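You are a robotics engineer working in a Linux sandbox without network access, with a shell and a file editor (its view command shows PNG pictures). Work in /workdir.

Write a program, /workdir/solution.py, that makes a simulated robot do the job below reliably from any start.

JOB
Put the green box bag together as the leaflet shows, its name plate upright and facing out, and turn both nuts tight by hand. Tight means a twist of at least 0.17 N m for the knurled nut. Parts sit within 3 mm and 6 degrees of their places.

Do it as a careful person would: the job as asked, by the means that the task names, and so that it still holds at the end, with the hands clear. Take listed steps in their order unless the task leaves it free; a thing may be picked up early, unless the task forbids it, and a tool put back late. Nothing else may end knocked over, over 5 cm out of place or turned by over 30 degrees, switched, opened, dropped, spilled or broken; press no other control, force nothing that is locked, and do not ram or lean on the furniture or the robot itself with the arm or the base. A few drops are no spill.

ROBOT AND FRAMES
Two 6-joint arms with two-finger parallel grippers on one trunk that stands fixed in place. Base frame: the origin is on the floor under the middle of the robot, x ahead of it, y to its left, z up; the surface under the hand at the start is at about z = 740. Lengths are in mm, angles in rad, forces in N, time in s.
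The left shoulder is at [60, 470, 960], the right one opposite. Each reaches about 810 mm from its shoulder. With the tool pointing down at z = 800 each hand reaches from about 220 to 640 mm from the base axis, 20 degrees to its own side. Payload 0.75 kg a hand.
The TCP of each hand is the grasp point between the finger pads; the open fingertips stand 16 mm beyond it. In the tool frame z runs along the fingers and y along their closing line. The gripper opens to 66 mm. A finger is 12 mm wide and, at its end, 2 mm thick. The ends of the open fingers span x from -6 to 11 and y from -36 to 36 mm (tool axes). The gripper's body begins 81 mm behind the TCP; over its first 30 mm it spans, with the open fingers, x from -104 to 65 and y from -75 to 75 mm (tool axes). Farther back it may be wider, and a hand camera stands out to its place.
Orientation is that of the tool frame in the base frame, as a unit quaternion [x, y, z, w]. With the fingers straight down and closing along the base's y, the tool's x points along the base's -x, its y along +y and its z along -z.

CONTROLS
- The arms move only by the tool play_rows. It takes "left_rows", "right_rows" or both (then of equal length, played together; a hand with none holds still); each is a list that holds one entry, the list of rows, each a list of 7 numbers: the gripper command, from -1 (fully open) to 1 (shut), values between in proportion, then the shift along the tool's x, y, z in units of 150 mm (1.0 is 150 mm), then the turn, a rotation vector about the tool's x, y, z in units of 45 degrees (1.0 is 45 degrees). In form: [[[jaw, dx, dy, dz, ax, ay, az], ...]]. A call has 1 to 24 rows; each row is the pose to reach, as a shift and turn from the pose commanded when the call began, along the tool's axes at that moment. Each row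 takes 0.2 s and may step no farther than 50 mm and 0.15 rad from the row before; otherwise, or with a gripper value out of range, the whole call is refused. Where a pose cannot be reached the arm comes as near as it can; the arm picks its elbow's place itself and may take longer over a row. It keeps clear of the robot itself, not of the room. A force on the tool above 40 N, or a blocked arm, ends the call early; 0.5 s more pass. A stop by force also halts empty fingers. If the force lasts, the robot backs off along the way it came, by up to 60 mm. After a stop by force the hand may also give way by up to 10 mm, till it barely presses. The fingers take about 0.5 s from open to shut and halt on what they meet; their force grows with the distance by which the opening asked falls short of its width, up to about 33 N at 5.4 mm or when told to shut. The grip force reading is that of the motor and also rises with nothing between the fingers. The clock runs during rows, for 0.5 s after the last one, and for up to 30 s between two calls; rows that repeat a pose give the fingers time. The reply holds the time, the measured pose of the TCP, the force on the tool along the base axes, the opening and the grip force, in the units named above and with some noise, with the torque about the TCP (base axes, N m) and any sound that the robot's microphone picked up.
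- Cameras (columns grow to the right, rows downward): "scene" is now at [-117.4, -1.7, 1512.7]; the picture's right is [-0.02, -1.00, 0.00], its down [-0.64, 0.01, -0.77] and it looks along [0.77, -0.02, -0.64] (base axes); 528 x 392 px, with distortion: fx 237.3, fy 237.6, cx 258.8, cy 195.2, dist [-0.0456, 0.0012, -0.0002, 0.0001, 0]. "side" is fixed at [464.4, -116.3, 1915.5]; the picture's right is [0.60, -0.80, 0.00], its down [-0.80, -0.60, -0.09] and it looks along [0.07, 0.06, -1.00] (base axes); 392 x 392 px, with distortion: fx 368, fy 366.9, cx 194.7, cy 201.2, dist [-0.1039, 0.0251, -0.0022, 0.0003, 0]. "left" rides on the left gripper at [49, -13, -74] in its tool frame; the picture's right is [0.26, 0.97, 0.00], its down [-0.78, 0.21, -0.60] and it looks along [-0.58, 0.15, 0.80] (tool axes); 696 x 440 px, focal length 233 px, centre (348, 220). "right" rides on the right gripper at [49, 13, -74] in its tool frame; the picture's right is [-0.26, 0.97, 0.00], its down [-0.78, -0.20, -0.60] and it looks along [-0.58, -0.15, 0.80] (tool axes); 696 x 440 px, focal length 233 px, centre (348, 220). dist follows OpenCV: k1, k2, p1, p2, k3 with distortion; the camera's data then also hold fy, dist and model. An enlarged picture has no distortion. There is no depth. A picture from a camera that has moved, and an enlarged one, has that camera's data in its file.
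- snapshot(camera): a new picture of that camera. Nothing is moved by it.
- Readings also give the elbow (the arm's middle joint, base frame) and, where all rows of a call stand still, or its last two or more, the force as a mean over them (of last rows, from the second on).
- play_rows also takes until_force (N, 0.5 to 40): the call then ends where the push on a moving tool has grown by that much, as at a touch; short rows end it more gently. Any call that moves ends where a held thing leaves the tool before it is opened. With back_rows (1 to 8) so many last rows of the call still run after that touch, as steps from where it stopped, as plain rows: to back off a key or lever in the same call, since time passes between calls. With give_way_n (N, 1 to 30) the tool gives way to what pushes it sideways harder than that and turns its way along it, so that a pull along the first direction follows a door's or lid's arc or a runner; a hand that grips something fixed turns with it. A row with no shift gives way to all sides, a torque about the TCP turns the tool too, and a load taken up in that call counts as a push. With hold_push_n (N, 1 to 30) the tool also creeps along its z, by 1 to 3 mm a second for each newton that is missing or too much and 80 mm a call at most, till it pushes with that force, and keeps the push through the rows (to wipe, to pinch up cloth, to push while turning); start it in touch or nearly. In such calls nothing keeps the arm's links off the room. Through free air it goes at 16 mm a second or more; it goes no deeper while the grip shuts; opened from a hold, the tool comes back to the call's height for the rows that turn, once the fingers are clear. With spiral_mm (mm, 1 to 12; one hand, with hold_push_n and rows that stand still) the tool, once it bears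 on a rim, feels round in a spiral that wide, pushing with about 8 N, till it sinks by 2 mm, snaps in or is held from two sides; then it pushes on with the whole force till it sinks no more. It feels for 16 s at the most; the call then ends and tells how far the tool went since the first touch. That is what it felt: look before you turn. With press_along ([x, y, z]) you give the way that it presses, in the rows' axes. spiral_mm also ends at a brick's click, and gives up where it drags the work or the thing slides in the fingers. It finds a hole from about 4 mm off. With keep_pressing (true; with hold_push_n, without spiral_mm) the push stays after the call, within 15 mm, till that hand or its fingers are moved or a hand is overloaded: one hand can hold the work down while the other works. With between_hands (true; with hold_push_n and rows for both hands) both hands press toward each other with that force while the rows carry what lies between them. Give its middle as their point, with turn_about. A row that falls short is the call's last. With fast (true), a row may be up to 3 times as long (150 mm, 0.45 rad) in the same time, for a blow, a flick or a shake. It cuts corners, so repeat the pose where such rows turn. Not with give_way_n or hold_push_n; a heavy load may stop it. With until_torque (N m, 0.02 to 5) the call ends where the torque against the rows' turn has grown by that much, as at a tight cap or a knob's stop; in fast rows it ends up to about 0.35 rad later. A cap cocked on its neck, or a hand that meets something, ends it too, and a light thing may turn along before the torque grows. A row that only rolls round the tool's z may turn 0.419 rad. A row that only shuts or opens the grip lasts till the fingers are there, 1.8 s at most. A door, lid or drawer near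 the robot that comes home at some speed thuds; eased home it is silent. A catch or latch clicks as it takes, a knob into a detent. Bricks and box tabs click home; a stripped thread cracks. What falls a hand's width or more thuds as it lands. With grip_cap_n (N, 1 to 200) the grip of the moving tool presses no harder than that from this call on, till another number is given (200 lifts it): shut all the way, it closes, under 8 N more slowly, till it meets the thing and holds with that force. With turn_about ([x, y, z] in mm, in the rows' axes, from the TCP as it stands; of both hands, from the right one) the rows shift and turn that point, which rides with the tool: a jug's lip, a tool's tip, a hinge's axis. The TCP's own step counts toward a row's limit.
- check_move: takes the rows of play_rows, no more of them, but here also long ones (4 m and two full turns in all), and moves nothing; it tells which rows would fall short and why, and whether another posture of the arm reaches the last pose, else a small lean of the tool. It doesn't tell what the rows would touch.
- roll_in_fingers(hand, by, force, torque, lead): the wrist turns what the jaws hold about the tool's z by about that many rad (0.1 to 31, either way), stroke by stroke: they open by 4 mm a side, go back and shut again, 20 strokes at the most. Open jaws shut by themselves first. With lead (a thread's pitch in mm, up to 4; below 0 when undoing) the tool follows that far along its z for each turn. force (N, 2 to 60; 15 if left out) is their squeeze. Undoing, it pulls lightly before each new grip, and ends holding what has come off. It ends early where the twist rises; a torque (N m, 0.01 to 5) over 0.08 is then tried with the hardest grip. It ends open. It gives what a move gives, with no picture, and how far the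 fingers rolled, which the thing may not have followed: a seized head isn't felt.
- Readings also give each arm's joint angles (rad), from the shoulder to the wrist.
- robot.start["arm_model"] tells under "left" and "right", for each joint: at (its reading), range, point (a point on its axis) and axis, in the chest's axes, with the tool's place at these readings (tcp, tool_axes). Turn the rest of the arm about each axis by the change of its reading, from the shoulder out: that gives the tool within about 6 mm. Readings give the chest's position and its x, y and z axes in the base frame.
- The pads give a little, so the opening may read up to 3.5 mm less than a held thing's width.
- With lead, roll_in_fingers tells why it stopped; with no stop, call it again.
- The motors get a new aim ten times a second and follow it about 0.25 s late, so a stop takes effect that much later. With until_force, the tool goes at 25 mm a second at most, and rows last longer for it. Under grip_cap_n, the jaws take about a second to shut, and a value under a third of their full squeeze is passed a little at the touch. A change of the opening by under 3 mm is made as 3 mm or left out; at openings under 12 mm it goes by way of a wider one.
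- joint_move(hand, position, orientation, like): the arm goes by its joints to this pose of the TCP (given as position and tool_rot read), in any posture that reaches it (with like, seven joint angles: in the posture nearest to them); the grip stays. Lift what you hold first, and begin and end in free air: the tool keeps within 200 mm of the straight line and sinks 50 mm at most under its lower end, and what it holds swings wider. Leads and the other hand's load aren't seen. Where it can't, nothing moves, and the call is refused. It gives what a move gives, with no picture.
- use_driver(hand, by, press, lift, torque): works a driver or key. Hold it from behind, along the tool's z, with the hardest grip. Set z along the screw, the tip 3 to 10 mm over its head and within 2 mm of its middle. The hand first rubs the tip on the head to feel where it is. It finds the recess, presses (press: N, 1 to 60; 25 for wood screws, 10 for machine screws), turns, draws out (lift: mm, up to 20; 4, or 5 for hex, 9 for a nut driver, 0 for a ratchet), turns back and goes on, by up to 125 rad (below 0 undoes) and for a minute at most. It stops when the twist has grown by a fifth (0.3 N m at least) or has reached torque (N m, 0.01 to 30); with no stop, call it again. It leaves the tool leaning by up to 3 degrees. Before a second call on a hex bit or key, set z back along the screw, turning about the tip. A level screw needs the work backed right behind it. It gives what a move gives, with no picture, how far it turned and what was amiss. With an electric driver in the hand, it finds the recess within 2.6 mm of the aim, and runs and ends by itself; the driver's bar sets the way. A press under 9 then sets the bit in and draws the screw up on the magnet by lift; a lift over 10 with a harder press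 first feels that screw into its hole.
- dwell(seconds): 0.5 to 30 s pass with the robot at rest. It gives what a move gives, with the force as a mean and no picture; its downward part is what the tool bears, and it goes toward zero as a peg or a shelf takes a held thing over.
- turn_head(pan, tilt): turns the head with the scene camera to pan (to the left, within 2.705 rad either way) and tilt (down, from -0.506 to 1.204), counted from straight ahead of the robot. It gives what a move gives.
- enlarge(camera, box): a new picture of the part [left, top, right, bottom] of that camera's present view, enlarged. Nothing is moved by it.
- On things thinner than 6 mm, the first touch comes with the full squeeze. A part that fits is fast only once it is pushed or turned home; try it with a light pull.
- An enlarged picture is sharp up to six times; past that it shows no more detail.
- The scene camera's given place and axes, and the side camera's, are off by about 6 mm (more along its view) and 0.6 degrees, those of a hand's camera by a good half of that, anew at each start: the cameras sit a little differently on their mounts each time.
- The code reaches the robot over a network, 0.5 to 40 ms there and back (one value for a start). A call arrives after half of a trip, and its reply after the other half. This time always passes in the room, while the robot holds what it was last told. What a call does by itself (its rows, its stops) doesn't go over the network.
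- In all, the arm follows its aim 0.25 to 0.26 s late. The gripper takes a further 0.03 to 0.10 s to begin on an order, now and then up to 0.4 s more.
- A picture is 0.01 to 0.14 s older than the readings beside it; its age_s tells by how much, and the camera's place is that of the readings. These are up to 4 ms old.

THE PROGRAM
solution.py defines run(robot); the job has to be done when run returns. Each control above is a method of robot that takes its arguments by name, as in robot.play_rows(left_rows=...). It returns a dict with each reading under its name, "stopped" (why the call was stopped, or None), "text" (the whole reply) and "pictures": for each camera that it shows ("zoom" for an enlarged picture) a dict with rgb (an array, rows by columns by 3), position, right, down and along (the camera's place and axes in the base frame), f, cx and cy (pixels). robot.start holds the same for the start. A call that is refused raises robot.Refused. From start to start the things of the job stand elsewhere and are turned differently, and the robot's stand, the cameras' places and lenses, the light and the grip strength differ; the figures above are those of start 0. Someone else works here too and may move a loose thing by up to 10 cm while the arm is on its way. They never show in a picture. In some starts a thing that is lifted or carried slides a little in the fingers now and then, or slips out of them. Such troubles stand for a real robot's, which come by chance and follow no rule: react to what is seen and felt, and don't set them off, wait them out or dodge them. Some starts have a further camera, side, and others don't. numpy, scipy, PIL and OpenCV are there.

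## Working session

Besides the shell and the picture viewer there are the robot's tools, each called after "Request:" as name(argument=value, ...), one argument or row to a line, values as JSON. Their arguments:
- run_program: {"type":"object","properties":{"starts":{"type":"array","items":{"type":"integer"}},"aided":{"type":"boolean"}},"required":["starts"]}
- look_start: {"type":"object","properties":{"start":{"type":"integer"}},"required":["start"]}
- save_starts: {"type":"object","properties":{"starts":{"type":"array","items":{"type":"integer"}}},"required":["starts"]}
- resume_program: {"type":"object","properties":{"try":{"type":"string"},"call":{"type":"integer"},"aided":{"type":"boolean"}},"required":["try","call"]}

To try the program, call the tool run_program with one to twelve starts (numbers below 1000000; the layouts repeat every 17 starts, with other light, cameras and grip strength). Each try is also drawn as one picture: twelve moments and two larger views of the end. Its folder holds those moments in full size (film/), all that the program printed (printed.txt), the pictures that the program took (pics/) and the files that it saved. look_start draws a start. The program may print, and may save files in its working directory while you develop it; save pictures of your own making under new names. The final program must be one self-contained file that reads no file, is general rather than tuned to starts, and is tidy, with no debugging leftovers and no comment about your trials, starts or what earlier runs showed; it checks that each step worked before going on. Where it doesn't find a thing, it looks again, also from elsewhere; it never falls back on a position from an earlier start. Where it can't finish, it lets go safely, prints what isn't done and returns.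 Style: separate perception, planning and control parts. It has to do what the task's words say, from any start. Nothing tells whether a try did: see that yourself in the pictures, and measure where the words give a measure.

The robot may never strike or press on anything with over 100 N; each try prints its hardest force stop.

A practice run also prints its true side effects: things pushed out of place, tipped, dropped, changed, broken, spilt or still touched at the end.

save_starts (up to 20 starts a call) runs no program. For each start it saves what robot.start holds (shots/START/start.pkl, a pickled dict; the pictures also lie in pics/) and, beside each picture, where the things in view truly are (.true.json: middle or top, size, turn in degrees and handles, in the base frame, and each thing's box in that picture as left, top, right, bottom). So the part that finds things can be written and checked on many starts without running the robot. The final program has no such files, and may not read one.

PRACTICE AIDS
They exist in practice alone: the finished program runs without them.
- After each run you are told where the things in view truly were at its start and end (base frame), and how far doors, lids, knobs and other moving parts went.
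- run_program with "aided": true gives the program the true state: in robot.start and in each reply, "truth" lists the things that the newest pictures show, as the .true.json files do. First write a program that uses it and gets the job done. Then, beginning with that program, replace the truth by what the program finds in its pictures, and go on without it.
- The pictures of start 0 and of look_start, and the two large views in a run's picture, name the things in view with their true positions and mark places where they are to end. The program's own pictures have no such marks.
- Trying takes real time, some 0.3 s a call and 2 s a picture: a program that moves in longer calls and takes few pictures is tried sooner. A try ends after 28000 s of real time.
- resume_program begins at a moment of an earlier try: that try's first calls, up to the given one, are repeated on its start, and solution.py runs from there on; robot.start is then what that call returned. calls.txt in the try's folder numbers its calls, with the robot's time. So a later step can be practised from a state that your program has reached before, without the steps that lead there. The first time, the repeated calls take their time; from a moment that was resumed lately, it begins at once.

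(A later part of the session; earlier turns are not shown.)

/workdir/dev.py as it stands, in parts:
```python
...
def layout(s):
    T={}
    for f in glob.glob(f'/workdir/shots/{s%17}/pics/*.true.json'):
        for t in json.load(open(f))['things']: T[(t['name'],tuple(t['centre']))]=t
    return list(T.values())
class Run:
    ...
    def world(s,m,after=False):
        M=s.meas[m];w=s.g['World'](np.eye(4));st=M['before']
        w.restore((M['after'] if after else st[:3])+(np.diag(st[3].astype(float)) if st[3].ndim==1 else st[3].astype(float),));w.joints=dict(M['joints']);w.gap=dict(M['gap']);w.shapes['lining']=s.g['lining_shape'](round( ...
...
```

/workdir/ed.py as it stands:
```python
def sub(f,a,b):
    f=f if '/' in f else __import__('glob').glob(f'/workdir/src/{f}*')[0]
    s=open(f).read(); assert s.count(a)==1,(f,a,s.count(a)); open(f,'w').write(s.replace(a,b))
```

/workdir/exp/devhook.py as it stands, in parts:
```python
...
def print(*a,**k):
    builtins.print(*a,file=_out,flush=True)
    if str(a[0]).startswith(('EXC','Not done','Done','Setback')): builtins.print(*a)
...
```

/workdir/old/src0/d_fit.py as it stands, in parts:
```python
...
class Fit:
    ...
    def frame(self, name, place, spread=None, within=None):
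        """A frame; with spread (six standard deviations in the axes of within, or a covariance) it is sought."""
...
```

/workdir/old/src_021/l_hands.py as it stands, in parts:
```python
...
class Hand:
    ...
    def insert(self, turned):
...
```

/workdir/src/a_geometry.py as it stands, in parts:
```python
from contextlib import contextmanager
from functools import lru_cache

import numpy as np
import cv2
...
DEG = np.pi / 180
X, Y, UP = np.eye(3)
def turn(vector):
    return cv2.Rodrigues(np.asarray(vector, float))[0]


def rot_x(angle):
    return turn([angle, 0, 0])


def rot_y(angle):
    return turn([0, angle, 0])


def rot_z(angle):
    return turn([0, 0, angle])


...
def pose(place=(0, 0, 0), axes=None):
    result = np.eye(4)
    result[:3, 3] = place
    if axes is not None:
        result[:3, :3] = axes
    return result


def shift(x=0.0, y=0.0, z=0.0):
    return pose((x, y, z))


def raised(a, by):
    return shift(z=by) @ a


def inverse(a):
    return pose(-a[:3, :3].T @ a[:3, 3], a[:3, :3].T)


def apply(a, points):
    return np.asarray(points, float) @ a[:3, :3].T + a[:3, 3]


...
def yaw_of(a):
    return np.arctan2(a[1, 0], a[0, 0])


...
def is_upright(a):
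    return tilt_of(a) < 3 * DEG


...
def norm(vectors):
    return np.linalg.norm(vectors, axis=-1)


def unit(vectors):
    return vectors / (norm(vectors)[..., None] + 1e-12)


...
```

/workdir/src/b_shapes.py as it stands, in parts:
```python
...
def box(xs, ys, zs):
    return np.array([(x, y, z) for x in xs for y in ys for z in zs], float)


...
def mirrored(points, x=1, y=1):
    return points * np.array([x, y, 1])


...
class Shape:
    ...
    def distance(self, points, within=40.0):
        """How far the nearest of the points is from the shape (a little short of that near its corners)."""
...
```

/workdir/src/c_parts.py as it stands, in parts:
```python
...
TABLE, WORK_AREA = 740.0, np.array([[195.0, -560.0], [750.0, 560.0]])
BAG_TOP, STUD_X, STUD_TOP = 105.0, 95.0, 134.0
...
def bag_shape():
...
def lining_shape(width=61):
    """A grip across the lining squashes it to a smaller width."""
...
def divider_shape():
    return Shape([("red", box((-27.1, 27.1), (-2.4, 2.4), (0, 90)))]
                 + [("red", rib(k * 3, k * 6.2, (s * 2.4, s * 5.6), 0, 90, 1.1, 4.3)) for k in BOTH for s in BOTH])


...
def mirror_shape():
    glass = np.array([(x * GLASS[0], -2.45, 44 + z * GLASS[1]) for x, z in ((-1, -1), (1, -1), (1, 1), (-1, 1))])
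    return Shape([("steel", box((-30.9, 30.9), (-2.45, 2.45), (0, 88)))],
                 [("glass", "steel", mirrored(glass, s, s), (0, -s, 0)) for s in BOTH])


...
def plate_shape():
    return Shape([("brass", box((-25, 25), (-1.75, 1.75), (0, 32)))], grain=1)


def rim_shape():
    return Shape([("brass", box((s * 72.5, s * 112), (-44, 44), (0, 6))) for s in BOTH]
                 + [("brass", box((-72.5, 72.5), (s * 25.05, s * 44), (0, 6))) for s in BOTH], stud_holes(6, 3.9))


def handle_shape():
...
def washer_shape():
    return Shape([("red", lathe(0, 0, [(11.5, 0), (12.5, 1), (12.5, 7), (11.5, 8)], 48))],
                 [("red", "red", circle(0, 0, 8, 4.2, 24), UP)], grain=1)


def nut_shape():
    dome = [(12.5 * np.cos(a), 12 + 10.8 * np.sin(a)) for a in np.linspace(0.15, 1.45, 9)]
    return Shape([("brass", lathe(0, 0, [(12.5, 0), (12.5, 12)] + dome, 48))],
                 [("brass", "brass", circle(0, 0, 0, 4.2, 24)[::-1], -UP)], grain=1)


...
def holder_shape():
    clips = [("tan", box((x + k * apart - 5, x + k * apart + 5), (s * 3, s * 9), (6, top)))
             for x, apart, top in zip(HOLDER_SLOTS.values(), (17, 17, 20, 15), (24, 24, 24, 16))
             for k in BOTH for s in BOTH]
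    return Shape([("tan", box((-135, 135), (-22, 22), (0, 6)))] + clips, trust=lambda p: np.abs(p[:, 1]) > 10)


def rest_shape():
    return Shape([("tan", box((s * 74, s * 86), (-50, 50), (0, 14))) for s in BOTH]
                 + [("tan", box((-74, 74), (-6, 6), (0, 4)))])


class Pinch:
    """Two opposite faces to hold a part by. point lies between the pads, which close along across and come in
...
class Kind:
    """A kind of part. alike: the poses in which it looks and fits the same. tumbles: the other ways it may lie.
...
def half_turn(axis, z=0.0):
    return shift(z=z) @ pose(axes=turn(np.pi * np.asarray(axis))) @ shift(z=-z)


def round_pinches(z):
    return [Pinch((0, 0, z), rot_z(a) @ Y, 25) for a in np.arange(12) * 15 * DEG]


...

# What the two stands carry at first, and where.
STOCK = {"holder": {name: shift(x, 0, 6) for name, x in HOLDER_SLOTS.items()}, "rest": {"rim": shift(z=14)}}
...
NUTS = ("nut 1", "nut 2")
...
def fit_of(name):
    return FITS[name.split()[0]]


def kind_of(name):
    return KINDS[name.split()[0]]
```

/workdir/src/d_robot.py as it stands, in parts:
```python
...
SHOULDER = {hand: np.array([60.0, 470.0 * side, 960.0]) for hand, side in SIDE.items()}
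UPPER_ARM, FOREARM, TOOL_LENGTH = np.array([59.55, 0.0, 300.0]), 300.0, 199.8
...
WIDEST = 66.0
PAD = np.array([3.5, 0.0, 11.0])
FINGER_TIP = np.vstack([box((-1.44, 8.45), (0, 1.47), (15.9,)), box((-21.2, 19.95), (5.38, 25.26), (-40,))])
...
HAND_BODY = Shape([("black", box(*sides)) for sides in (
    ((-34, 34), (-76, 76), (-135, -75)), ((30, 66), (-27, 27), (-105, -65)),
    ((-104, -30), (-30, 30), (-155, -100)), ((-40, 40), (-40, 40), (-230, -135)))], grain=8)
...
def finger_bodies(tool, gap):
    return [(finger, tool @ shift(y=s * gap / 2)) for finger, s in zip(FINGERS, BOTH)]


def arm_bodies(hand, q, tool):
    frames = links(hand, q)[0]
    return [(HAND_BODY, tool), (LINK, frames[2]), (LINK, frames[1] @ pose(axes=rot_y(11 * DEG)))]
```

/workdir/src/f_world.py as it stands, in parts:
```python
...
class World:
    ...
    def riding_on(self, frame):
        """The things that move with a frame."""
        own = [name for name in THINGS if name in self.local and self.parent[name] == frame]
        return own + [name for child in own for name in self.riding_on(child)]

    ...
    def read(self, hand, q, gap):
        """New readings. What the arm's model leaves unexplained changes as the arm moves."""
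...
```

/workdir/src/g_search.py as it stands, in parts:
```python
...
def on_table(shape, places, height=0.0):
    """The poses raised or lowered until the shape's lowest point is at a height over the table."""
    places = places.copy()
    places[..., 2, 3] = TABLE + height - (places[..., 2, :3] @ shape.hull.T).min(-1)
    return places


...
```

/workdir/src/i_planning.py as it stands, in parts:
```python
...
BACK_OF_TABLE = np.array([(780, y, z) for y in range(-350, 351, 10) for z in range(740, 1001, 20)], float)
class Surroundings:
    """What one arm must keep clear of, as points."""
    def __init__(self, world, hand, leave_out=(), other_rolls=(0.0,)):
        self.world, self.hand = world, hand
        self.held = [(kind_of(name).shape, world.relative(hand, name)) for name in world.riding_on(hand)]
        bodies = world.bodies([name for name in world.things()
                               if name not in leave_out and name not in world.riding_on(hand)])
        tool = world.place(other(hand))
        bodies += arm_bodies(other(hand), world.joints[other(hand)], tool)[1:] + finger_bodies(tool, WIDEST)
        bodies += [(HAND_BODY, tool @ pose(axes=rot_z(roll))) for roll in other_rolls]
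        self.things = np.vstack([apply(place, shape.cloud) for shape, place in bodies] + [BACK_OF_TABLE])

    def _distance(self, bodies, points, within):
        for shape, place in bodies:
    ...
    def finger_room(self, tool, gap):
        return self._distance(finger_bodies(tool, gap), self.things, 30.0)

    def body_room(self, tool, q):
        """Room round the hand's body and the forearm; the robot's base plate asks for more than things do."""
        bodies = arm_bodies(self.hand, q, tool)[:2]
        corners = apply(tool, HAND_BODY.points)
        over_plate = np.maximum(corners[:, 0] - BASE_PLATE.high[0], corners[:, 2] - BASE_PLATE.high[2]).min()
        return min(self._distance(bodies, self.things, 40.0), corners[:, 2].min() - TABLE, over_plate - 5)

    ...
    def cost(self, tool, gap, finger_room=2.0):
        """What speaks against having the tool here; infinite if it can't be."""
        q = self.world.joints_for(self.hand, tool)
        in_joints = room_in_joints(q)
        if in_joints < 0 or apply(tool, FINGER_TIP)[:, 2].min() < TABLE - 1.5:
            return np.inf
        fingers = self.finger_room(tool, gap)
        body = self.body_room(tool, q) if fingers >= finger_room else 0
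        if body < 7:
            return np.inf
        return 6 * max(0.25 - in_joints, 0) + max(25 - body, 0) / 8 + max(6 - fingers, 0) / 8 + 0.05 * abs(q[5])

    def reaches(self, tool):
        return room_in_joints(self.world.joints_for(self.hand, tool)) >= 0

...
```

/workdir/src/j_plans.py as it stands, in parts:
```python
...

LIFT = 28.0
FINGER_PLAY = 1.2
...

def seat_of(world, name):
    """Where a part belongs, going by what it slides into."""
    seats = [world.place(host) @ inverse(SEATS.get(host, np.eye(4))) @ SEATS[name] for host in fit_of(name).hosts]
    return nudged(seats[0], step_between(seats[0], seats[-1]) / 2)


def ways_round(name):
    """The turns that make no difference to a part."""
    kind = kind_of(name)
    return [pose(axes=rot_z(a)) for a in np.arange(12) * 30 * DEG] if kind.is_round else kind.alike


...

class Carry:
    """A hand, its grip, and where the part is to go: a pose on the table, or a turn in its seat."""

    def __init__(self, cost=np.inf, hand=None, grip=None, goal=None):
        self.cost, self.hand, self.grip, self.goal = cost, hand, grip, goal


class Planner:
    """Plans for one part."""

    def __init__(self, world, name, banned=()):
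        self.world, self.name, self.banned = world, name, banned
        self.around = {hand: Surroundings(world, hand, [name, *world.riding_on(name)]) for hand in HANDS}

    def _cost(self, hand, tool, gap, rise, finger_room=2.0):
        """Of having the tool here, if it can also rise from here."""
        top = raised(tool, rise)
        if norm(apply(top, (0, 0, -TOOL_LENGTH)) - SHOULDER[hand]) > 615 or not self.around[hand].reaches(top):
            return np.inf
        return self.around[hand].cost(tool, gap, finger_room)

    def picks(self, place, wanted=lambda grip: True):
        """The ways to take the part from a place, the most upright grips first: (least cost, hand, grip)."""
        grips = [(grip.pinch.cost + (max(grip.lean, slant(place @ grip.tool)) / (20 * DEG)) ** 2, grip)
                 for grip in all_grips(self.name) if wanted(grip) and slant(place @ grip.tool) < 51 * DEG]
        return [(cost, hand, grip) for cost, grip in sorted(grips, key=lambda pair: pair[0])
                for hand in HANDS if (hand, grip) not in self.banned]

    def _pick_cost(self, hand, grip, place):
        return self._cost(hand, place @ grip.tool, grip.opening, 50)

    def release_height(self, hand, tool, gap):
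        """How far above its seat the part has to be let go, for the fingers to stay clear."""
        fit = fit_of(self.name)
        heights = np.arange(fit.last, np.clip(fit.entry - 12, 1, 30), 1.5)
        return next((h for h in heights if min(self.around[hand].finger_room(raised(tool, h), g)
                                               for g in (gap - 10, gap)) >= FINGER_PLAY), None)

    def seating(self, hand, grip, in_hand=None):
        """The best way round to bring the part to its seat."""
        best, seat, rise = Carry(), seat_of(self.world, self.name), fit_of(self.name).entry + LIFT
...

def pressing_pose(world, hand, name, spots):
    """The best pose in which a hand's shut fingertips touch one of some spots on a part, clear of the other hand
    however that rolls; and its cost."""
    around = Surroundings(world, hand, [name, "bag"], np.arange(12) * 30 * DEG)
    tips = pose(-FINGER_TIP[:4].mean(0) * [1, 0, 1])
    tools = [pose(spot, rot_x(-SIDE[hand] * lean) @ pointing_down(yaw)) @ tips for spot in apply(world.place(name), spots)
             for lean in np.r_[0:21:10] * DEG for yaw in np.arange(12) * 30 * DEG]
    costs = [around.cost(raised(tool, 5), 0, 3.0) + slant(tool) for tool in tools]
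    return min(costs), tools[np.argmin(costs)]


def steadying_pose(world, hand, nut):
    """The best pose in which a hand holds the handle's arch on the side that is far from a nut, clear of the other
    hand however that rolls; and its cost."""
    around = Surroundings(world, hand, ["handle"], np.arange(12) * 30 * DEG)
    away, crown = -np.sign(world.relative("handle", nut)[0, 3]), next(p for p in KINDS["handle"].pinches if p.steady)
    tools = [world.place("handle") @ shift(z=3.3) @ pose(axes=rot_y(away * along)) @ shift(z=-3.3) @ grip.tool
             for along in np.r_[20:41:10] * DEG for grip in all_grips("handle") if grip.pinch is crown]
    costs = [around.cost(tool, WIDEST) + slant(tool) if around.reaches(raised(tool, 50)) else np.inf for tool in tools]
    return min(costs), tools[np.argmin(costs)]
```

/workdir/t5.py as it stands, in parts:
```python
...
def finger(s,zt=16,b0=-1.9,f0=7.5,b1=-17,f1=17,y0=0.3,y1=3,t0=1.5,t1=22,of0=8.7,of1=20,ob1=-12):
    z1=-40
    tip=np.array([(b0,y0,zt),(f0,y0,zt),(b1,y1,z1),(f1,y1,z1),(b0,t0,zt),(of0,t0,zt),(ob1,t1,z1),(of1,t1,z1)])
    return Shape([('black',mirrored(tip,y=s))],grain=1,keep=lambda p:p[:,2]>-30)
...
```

```bash
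cd /workdir && PYTHONPATH=. python3 - <<'E'
from ed import sub
sub('a','''def inverse(a):''','''def backed(tool, by):
    return tool @ shift(z=-by)


def inverse(a):''')
s=open('src/c_parts.py').read()
a=s.index('def round_pinches(z):');b=s.index('# What the two stands carry')
s=s[:a]+'''def round_pinches(z, inward=-UP, **traits):
    return [Pinch((0, 0, z), rot_z(a) @ X, 25, rot_z(a) @ inward, **traits) for a in np.arange(12) * 15 * DEG]


def panel_pinches(width, thickness, height, top):
    """For a panel that has fallen: by its long edges, with the fingertips just level with its far face; and by its
    faces, from below or from a side."""
    return ([Pinch((0, 0, top), X, width, cost=4)]
            + [Pinch((0, s * (thickness / 2 - 4.4), z), X, width, s * Y, 4, z == top)
               for s in BOTH for z in (top, height / 2, height - top)]
            + [Pinch((s * (width / 2 - 9), 0, z), Y, thickness, -s * X, 4, False) for s in BOTH for z in (top, height - top)])


def leg_pinches(angle):
    """For a handle on its side: across the arch, this far up from a foot."""
    radii = [np.array([s * np.cos(angle), 0, np.sin(angle)]) for s in BOTH]
    return [Pinch(63 * radius + 3.3 * UP, radius, 13.7, s * Y, 4, False) for radius in radii for s in BOTH]


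REVERSIBLE = (np.eye(4), half_turn(UP))
ON_FACE, ON_END, TOPSY = rot_x(90 * DEG), rot_y(90 * DEG), rot_x(180 * DEG)
KINDS = {
    "bag": Kind(bag_shape(), [Pinch((s * STUD_X, 0, 92), X, 30) for s in BOTH]),
    "lining": Kind(lining_shape(), [Pinch((0, 0, 86), Y, 61, soft=True)]
                   + [Pinch((0, s * 29, 78), Y, 3, cost=1, steady=False) for s in BOTH]
                   + [Pinch((s * 78, y, z), X, 3, cost=2 + abs(y) / 4, steady=False)
                      for s in BOTH for y, z in ((0, 78), (8, 84), (-8, 84))], REVERSIBLE, (ON_FACE, ON_END, TOPSY)),
    "divider": Kind(divider_shape(), [Pinch((0, 0, 80), Y, 12)] + panel_pinches(54.2, 4.8, 90, 80), REVERSIBLE,
                    (ON_FACE, ON_END), is_flat=True),
    "mirror": Kind(mirror_shape(), [Pinch((0, 0, 78), Y, 4.9)] + panel_pinches(61.8, 4.9, 88, 78), REVERSIBLE,
                   (ON_FACE, ON_END), is_flat=True),
    "plate": Kind(plate_shape(), [Pinch((0, 0, 27), Y, 3.5)] + panel_pinches(50, 3.5, 32, 26),
                  tumbles=(ON_FACE, ON_FACE.T), is_flat=True),
    "rim": Kind(rim_shape(), [Pinch((x, s * 34.5, 5.5), Y, 19, cost=abs(x) / 12, steady=not x) for s in BOTH for x in (0, 45, -45)]
                + [Pinch((s * 92.2, 0, 5.5), X, 39.5, cost=2, steady=False) for s in BOTH], REVERSIBLE, is_flat=True),
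    "handle": Kind(handle_shape(), [Pinch((0, 0, 67), rot_x(a * DEG) @ Y, 13.7, rot_x(a * DEG) @ -UP, (a / 15) ** 2, a == 0)
                                    for a in range(-45, 46, 5)] + leg_pinches(20 * DEG) + leg_pinches(60 * DEG),
                   REVERSIBLE, (rot_x(96 * DEG),)),
    "washer": Kind(washer_shape(), round_pinches(6.5), REVERSIBLE, (ON_FACE,), is_round=True, is_flat=True),
    "nut": Kind(nut_shape(), round_pinches(10.5) + [pinch for z, inward in ((7, Y), (7, -Y), (5, UP))
                                                    for pinch in round_pinches(z, inward, cost=1, steady=False)],
                REVERSIBLE, (rot_x(86 * DEG), rot_x(163 * DEG)), is_round=True),
    "holder": Kind(holder_shape()),
    "rest": Kind(rest_shape()),
}

'''+s[b:]
open('src/c_parts.py','w').write(s)

sub('i','''        self.things = np.vstack([apply(place, shape.cloud) for shape, place in bodies] + [BACK_OF_TABLE])
''','''        self.things = np.vstack([apply(place, shape.cloud) for shape, place in bodies] + [BACK_OF_TABLE])
        self.solids = [(shape, inverse(place)) for shape, place in bodies]
''')
sub('i','''    def body_room(self, tool, q):''','''    def cuts_in(self, points):
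        """Whether any of the points is well inside a thing, or below the table."""
        return points[:, 2].min() < TABLE - 1.5 or any(
            shape.distance(apply(back, points), -1.0) < -1 for shape, back in self.solids
            if norm(apply(back, points[0]) - shape.middle) < norm(shape.high - shape.middle) + 90)

    def body_room(self, tool, q):''')
sub('i','''        if in_joints < 0 or apply(tool, FINGER_TIP)[:, 2].min() < TABLE - 1.5:
            return np.inf
        fingers = self.finger_room(tool, gap)
        body = self.body_room(tool, q) if fingers >= finger_room else 0
        if body < 7:
            return np.inf
''','''        if in_joints < 0 or apply(tool, HAND_BODY.points)[:, 2].min() < TABLE + 7:
            return np.inf
        fingers = self.finger_room(tool, gap)
        body = self.body_room(tool, q) if fingers >= finger_room else 0
        if body < 7 or self.cuts_in(apply(tool, fingertips(gap))):
            return np.inf
''')
sub('d','''def arm_bodies(''','''def fingertips(gap):
    return np.vstack([mirrored(FINGER_TIP[:4] + Y * gap / 2, y=s) for s in BOTH])


def arm_bodies(''')

s=open('src/j_plans.py').read()
a=s.index('LIFT = 28.0');b=s.index('def seat_of(')
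s=s[:a]+'''LIFT, STAND_OFF = 28.0, 25.0
FINGER_PLAY = 1.2
MOST_SLANT, EASY_SLANT = 51 * DEG, 35 * DEG
RELAY_COST = 5.0


def depth_in(shape, tool, opening):
    """How far the tool, given in a shape's frame, has to back off until its fingers are clear of that."""
    points = apply(inverse(tool), shape.cloud)
    near = (np.abs(points[:, :2] - PAD[:2]) < (30, opening / 2 + 30)).all(1)
    return FINGER_TIP[0, 2] - points[near, 2].min(initial=FINGER_TIP[0, 2])


class Grip:
    """A way to hold a part: the tool's pose in the part's frame. A nut is held close to the wrist's own axis."""

    def __init__(self, shape, pinch, lean, flipped, on_axis):
        corner_drop = 5 * (abs(np.cos(lean)) + abs(np.sin(lean)) - 1)
        pad = PAD * [0.3, 1, 1] if on_axis else PAD
        self.tool = (pinch.frame @ shift(z=-corner_drop) @ pose(axes=rot_y(lean) @ rot_z(np.pi * flipped))
                     @ pose(-pad))
        self.pinch, self.lean, self.width = pinch, abs(lean), pinch.width
        self.opening, self.parting = min(pinch.width + 20, WIDEST), min(pinch.width + 10, WIDEST)
        self.depth = depth_in(shape, self.tool, self.opening)

    def clears(self, shape):
        """Whether the hand touches the part with its pads alone."""
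        fingers = [body for gap in (self.width + 3, self.opening) for body in finger_bodies(self.tool, gap)]
        return (HAND_BODY.distance(apply(inverse(self.tool), shape.cloud), 10) > 7
                and all(finger.distance(apply(inverse(place), shape.cloud), 1.0) > 0.5 for finger, place in fingers))


@lru_cache(None)
def all_grips(kind):
    grips = [Grip(kind.shape, pinch, lean, flipped, kind is KINDS["nut"] and lean == 0) for pinch in kind.pinches
             for lean in np.r_[-50:51:5] * DEG for flipped in (0, 1)]
    return [grip for grip in grips if grip.clears(kind.shape)]


def slant(tool):
    return np.arccos(np.clip(-tool[2, 2], -1, 1))


def safe_tilt(shape, place):
    """From how far over a part falls back into the way it lies at a place."""
    size = np.ptp(shape.hull @ (rot_z(-yaw_of(place)) @ place[:3, :3]).T, axis=0)
    return 0.6 * np.arctan2(size[:2].min(), size[2])


'''+s[b:]
a=s.index('class Carry:');b=s.index('def pressing_pose(')
s=s[:a]+'''class Carry:
    """A hand, its grip, and where the part is to go: a pose over the table, or a turn in its seat. before: the
    carry that has to come first."""

    def __init__(self, cost=np.inf, hand=None, grip=None, goal=None, before=None):
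        self.cost, self.hand, self.grip, self.goal, self.before = cost, hand, grip, goal, before

    def __lt__(self, rival):
        return self.cost < rival.cost

    def first(self):
        return self.before.first() if self.before else self


class Planner:
    """Plans for one part."""

    def __init__(self, world, name, banned=()):
        self.world, self.name, self.kind, self.banned = world, name, kind_of(name), banned
        self.around = {hand: Surroundings(world, hand, [name, *world.riding_on(name)]) for hand in HANDS}
        self.seatings = {}

    def _cost(self, hand, tool, grip, gap, rise, finger_room=2.0):
        """Of having the tool here, if it can also rise and back off from here."""
        top, back, around = raised(tool, rise), backed(tool, grip.depth + STAND_OFF), self.around[hand]
        if norm(apply(top, (0, 0, -TOOL_LENGTH)) - SHOULDER[hand]) > 615 or not around.reaches(top):
            return np.inf
        cost = around.cost(tool, gap, finger_room)
        return cost if cost < np.inf and around.cost(back, gap, 0.0) < np.inf else np.inf

    def _grips(self, place, wanted=lambda grip: True):
        """The ways to take the part from a place, the most upright first: (least cost, hand, grip)."""
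        slants = [(slant(place @ grip.tool), grip) for grip in all_grips(self.kind) if wanted(grip)]
        grips = [(grip.pinch.cost + (max(grip.lean, angle) / (20 * DEG)) ** 2, grip) for angle, grip in slants
                 if angle < MOST_SLANT]
        return [(cost, hand, grip) for cost, grip in sorted(grips, key=lambda pair: pair[0])
                for hand in HANDS if (hand, grip) not in self.banned]

    def _pick_cost(self, hand, grip, place):
        return self._cost(hand, place @ grip.tool, grip, grip.opening, 50)

    def picks(self, place, before=None):
        """All the ways in which the part can be taken from a place, the best first."""
        spent = before.cost + RELAY_COST if before else 0.0
        picks = [Carry(spent + least + self._pick_cost(hand, grip, place), hand, grip, None, before)
                 for least, hand, grip in self._grips(place)]
        return sorted(pick for pick in picks if pick.cost < np.inf)

    # --- to the seat ----------------------------------------------------------------------------------------

    def release_height(self, hand, tool, gap):
        """How far above its seat the part has to be let go, for the fingers to stay clear."""
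        fit = fit_of(self.name)
        heights = np.arange(fit.last, np.clip(fit.entry - 12, 1, 30), 1.5)
        return next((h for h in heights if min(self.around[hand].finger_room(raised(tool, h), g)
                                               for g in (gap - 10, gap)) >= FINGER_PLAY), None)

    def seating(self, hand, grip):
        """The best way round to bring the part to its seat."""
        best, seat, rise = Carry(), seat_of(self.world, self.name), fit_of(self.name).entry + LIFT
        for turned in ways_round(self.name):
            tool = seat @ turned @ grip.tool
            if slant(tool) < MOST_SLANT + 2 * DEG and self.around[hand].reaches(raised(tool, rise)):
                height = self.release_height(hand, tool, grip.parting)
                if height is not None:
                    cost = self._cost(hand, raised(tool, height), grip, grip.parting, rise - height, FINGER_PLAY)
                    best = min(best, Carry(cost + height / 10, hand, grip, turned))
        return best

    def to_seat(self, place):
        def fits(grip):
            return grip.pinch.steady and (grip.lean == 0 or self.name not in NUTS)

        best, seat = Carry(), seat_of(self.world, self.name)
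        hands = [hand for hand in HANDS if norm((seat[:3, 3] - SHOULDER[hand])[:2]) < 580]
        for least, hand, grip in self._grips(place, fits):
            if least > best.cost - 0.5:
                break
            known = self.seatings.get((hand, grip), Carry(0.0))
            cost = least + self._pick_cost(hand, grip, place) if hand in hands and known.cost < np.inf else np.inf
            if cost < best.cost - 0.5:
                known = self.seatings[hand, grip] = known if known.hand else self.seating(hand, grip)
                best = min(best, Carry(cost + known.cost, hand, grip, known.goal))
        return best

    # --- to a place on the table ----------------------------------------------------------------------------

    def _letting_go(self, grip, place):
        """The pose in which to let the part go so that it comes to lie at a place: tilted, if that spares the hand
        a steep slant."""
        if self.kind.is_round:
            place = place @ pose(axes=rot_z(-np.arctan2(grip.tool[1, 1], grip.tool[0, 1])))
        tool = place @ grip.tool
        if slant(tool) <= EASY_SLANT:
            return place
        tilt = min(slant(tool) - EASY_SLANT, safe_tilt(self.kind.shape, place)) * unit(np.cross(UP, tool[:3, 2]))
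        middle = apply(place, self.kind.shape.middle)
        return on_table(self.kind.shape, pose(middle, turn(tilt)) @ pose(-middle) @ place)

    def to_place(self, picks, place):
        best, steepest = Carry(), MOST_SLANT + safe_tilt(self.kind.shape, place)
        for pick in picks:
            if pick.cost > best.cost - 0.5:
                break
            if self.kind.is_round or slant(place @ pick.grip.tool) < steepest:
                goal = self._letting_go(pick.grip, place)
                tool, tilt = goal @ pick.grip.tool, np.arccos(min(goal[2, :3] @ place[2, :3], 1))
                if slant(tool) < MOST_SLANT:
                    cost = pick.cost + 3 * tilt + self._cost(pick.hand, tool, pick.grip, pick.grip.parting, 50)
                    best = min(best, Carry(cost, pick.hand, pick.grip, goal, pick.before))
        return best

    def room_at(self, place):
        return self.kind.shape.distance(apply(inverse(place), self.around["left"].things), 60.0)

    def _free_places(self, keep_clear):
        """For some spots on the table, the handiest first: the poses in which the part lies there safely and free."""
        shape, y = self.kind.shape, seat_of(self.world, self.name)[1, 3]
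        handy = np.array([400.0, 240.0 * np.sign(y if abs(y) > 60 else self.world.place(self.name)[1, 3]), TABLE])
        rests = [rest @ alike for rest in self.kind.rests if safe_tilt(shape, rest) > 11 * DEG
                 for alike in self.kind.alike[:1 if is_upright(rest) else None]]
        rests = [pose(-apply(rest, shape.middle) * [1, 1, 0]) @ rest for rest in rests]
        spots, taken = box(range(260, 580, 35), range(-420, 421, 35), (TABLE,)), []
        for spot in spots[np.argsort(norm(spots - handy))]:
            if all(norm(spot - used) > 65 for used in taken):
                places = [pose(spot, rot_z(yaw)) @ rest for rest in rests for yaw in np.arange(12) * 30 * DEG]
                places = [place for place in places if self.room_at(place) > 35 and not keep_clear(self.name, place)]
                if len(places) > 2:
                    taken.append(spot)
                    yield places

    def relay(self, picks, keep_clear=lambda name, place: False):
        """The first of the carries, from place to place on the table, after which the part can go to its seat. If
        none leads there, just a carry to a free place, of infinite cost."""
        spots, anywhere = list(islice(self._free_places(keep_clear), 14)), Carry()
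        for _ in range(3):
            reached, ways, used = [], [], 0
            for places in spots:
                carries = [(self.to_place(picks, place), place) for place in places]
                carries = sorted((pair for pair in carries if pair[0].hand), key=lambda pair: pair[0])
                if carries and used < 3:
                    reached, used = reached + carries, used + 1
                costs = ((carry.cost + self.to_seat(place).cost, carry) for carry, place in carries)
                ways += islice((way for way in costs if way[0] < np.inf), 2)
                if len(ways) >= 6:
                    break
            if ways:
                return min(ways)[1].first()
            anywhere = anywhere if anywhere.hand or not reached else reached[0][0]
            picks = sorted(pick for carry, place in reached for pick in self.picks(place, carry))
            picks = list({(pick.hand, pick.grip): pick for pick in picks[::-1]}.values())[::-1]
        return Carry(np.inf, anywhere.hand, anywhere.grip, anywhere.goal)


'''+s[b:]
s=s.replace('for grip in all_grips("handle") if','for grip in all_grips(KINDS["handle"]) if')
open('src/j_plans.py','w').write(s)
sub('j','''            picks = sorted(pick for carry, place in reached for pick in self.picks(place, carry))
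            picks = list({(pick.hand, pick.grip): pick for pick in picks[::-1]}.values())[::-1]
''','''            picks = sorted(pick for carry, place in reached for pick in self.picks(place, carry))
            picks = sorted({(pick.hand, pick.grip): pick for pick in picks[::-1]}.values())
''')
sub('a','from functools import lru_cache\n','from functools import lru_cache\nfrom itertools import islice\n')
E
grep -ln "to_seat" t*.py; python3 - <<'E'
import sys;sys.path.insert(0,'/workdir')
from dev import *
for t in layout(3): print(t['name'],t['centre'],t['size'],t.get('yaw'),t.get('turn'))
E
```

```text
t9.py
bag lining [599.0, 172.0, 788.0] [159.0, 61.0, 96.0] 144.0 None
divider [393.0, 278.0, 791.0] [54.0, 11.0, 90.0] -83.0 None
divider [401.0, 211.0, 791.0] [54.0, 11.0, 90.0] -83.0 None
mirror panel [410.0, 140.0, 790.0] [62.0, 5.0, 88.0] -83.0 None
name plate [419.0, 72.0, 762.0] [50.0, 4.0, 32.0] -83.0 None
bag rim [416.0, -352.0, 757.0] [224.0, 88.0, 6.0] -104.0 None
bag handle [563.0, -286.0, 776.0] [218.0, 26.0, 72.0] -86.0 None
leather washer [622.0, -232.0, 744.0] [25.0, 25.0, 8.0] 41.0 None
leather washer [319.0, -195.0, 744.0] [25.0, 25.0, 8.0] 73.0 None
knurled nut [263.0, -13.0, 751.0] [25.0, 25.0, 23.0] 49.0 None
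knurled nut [317.0, 200.0, 751.0] [25.0, 25.0, 23.0] 123.0 None
box bag [466.0, -100.0, 807.0] [220.0, 80.0, 134.0] -90.0 None
panel holder [406.0, 177.0, 752.0] [270.0, 44.0, 24.0] -83.0 None
rim rest [416.0, -352.0, 747.0] [172.0, 100.0, 14.0] -104.0 None
```

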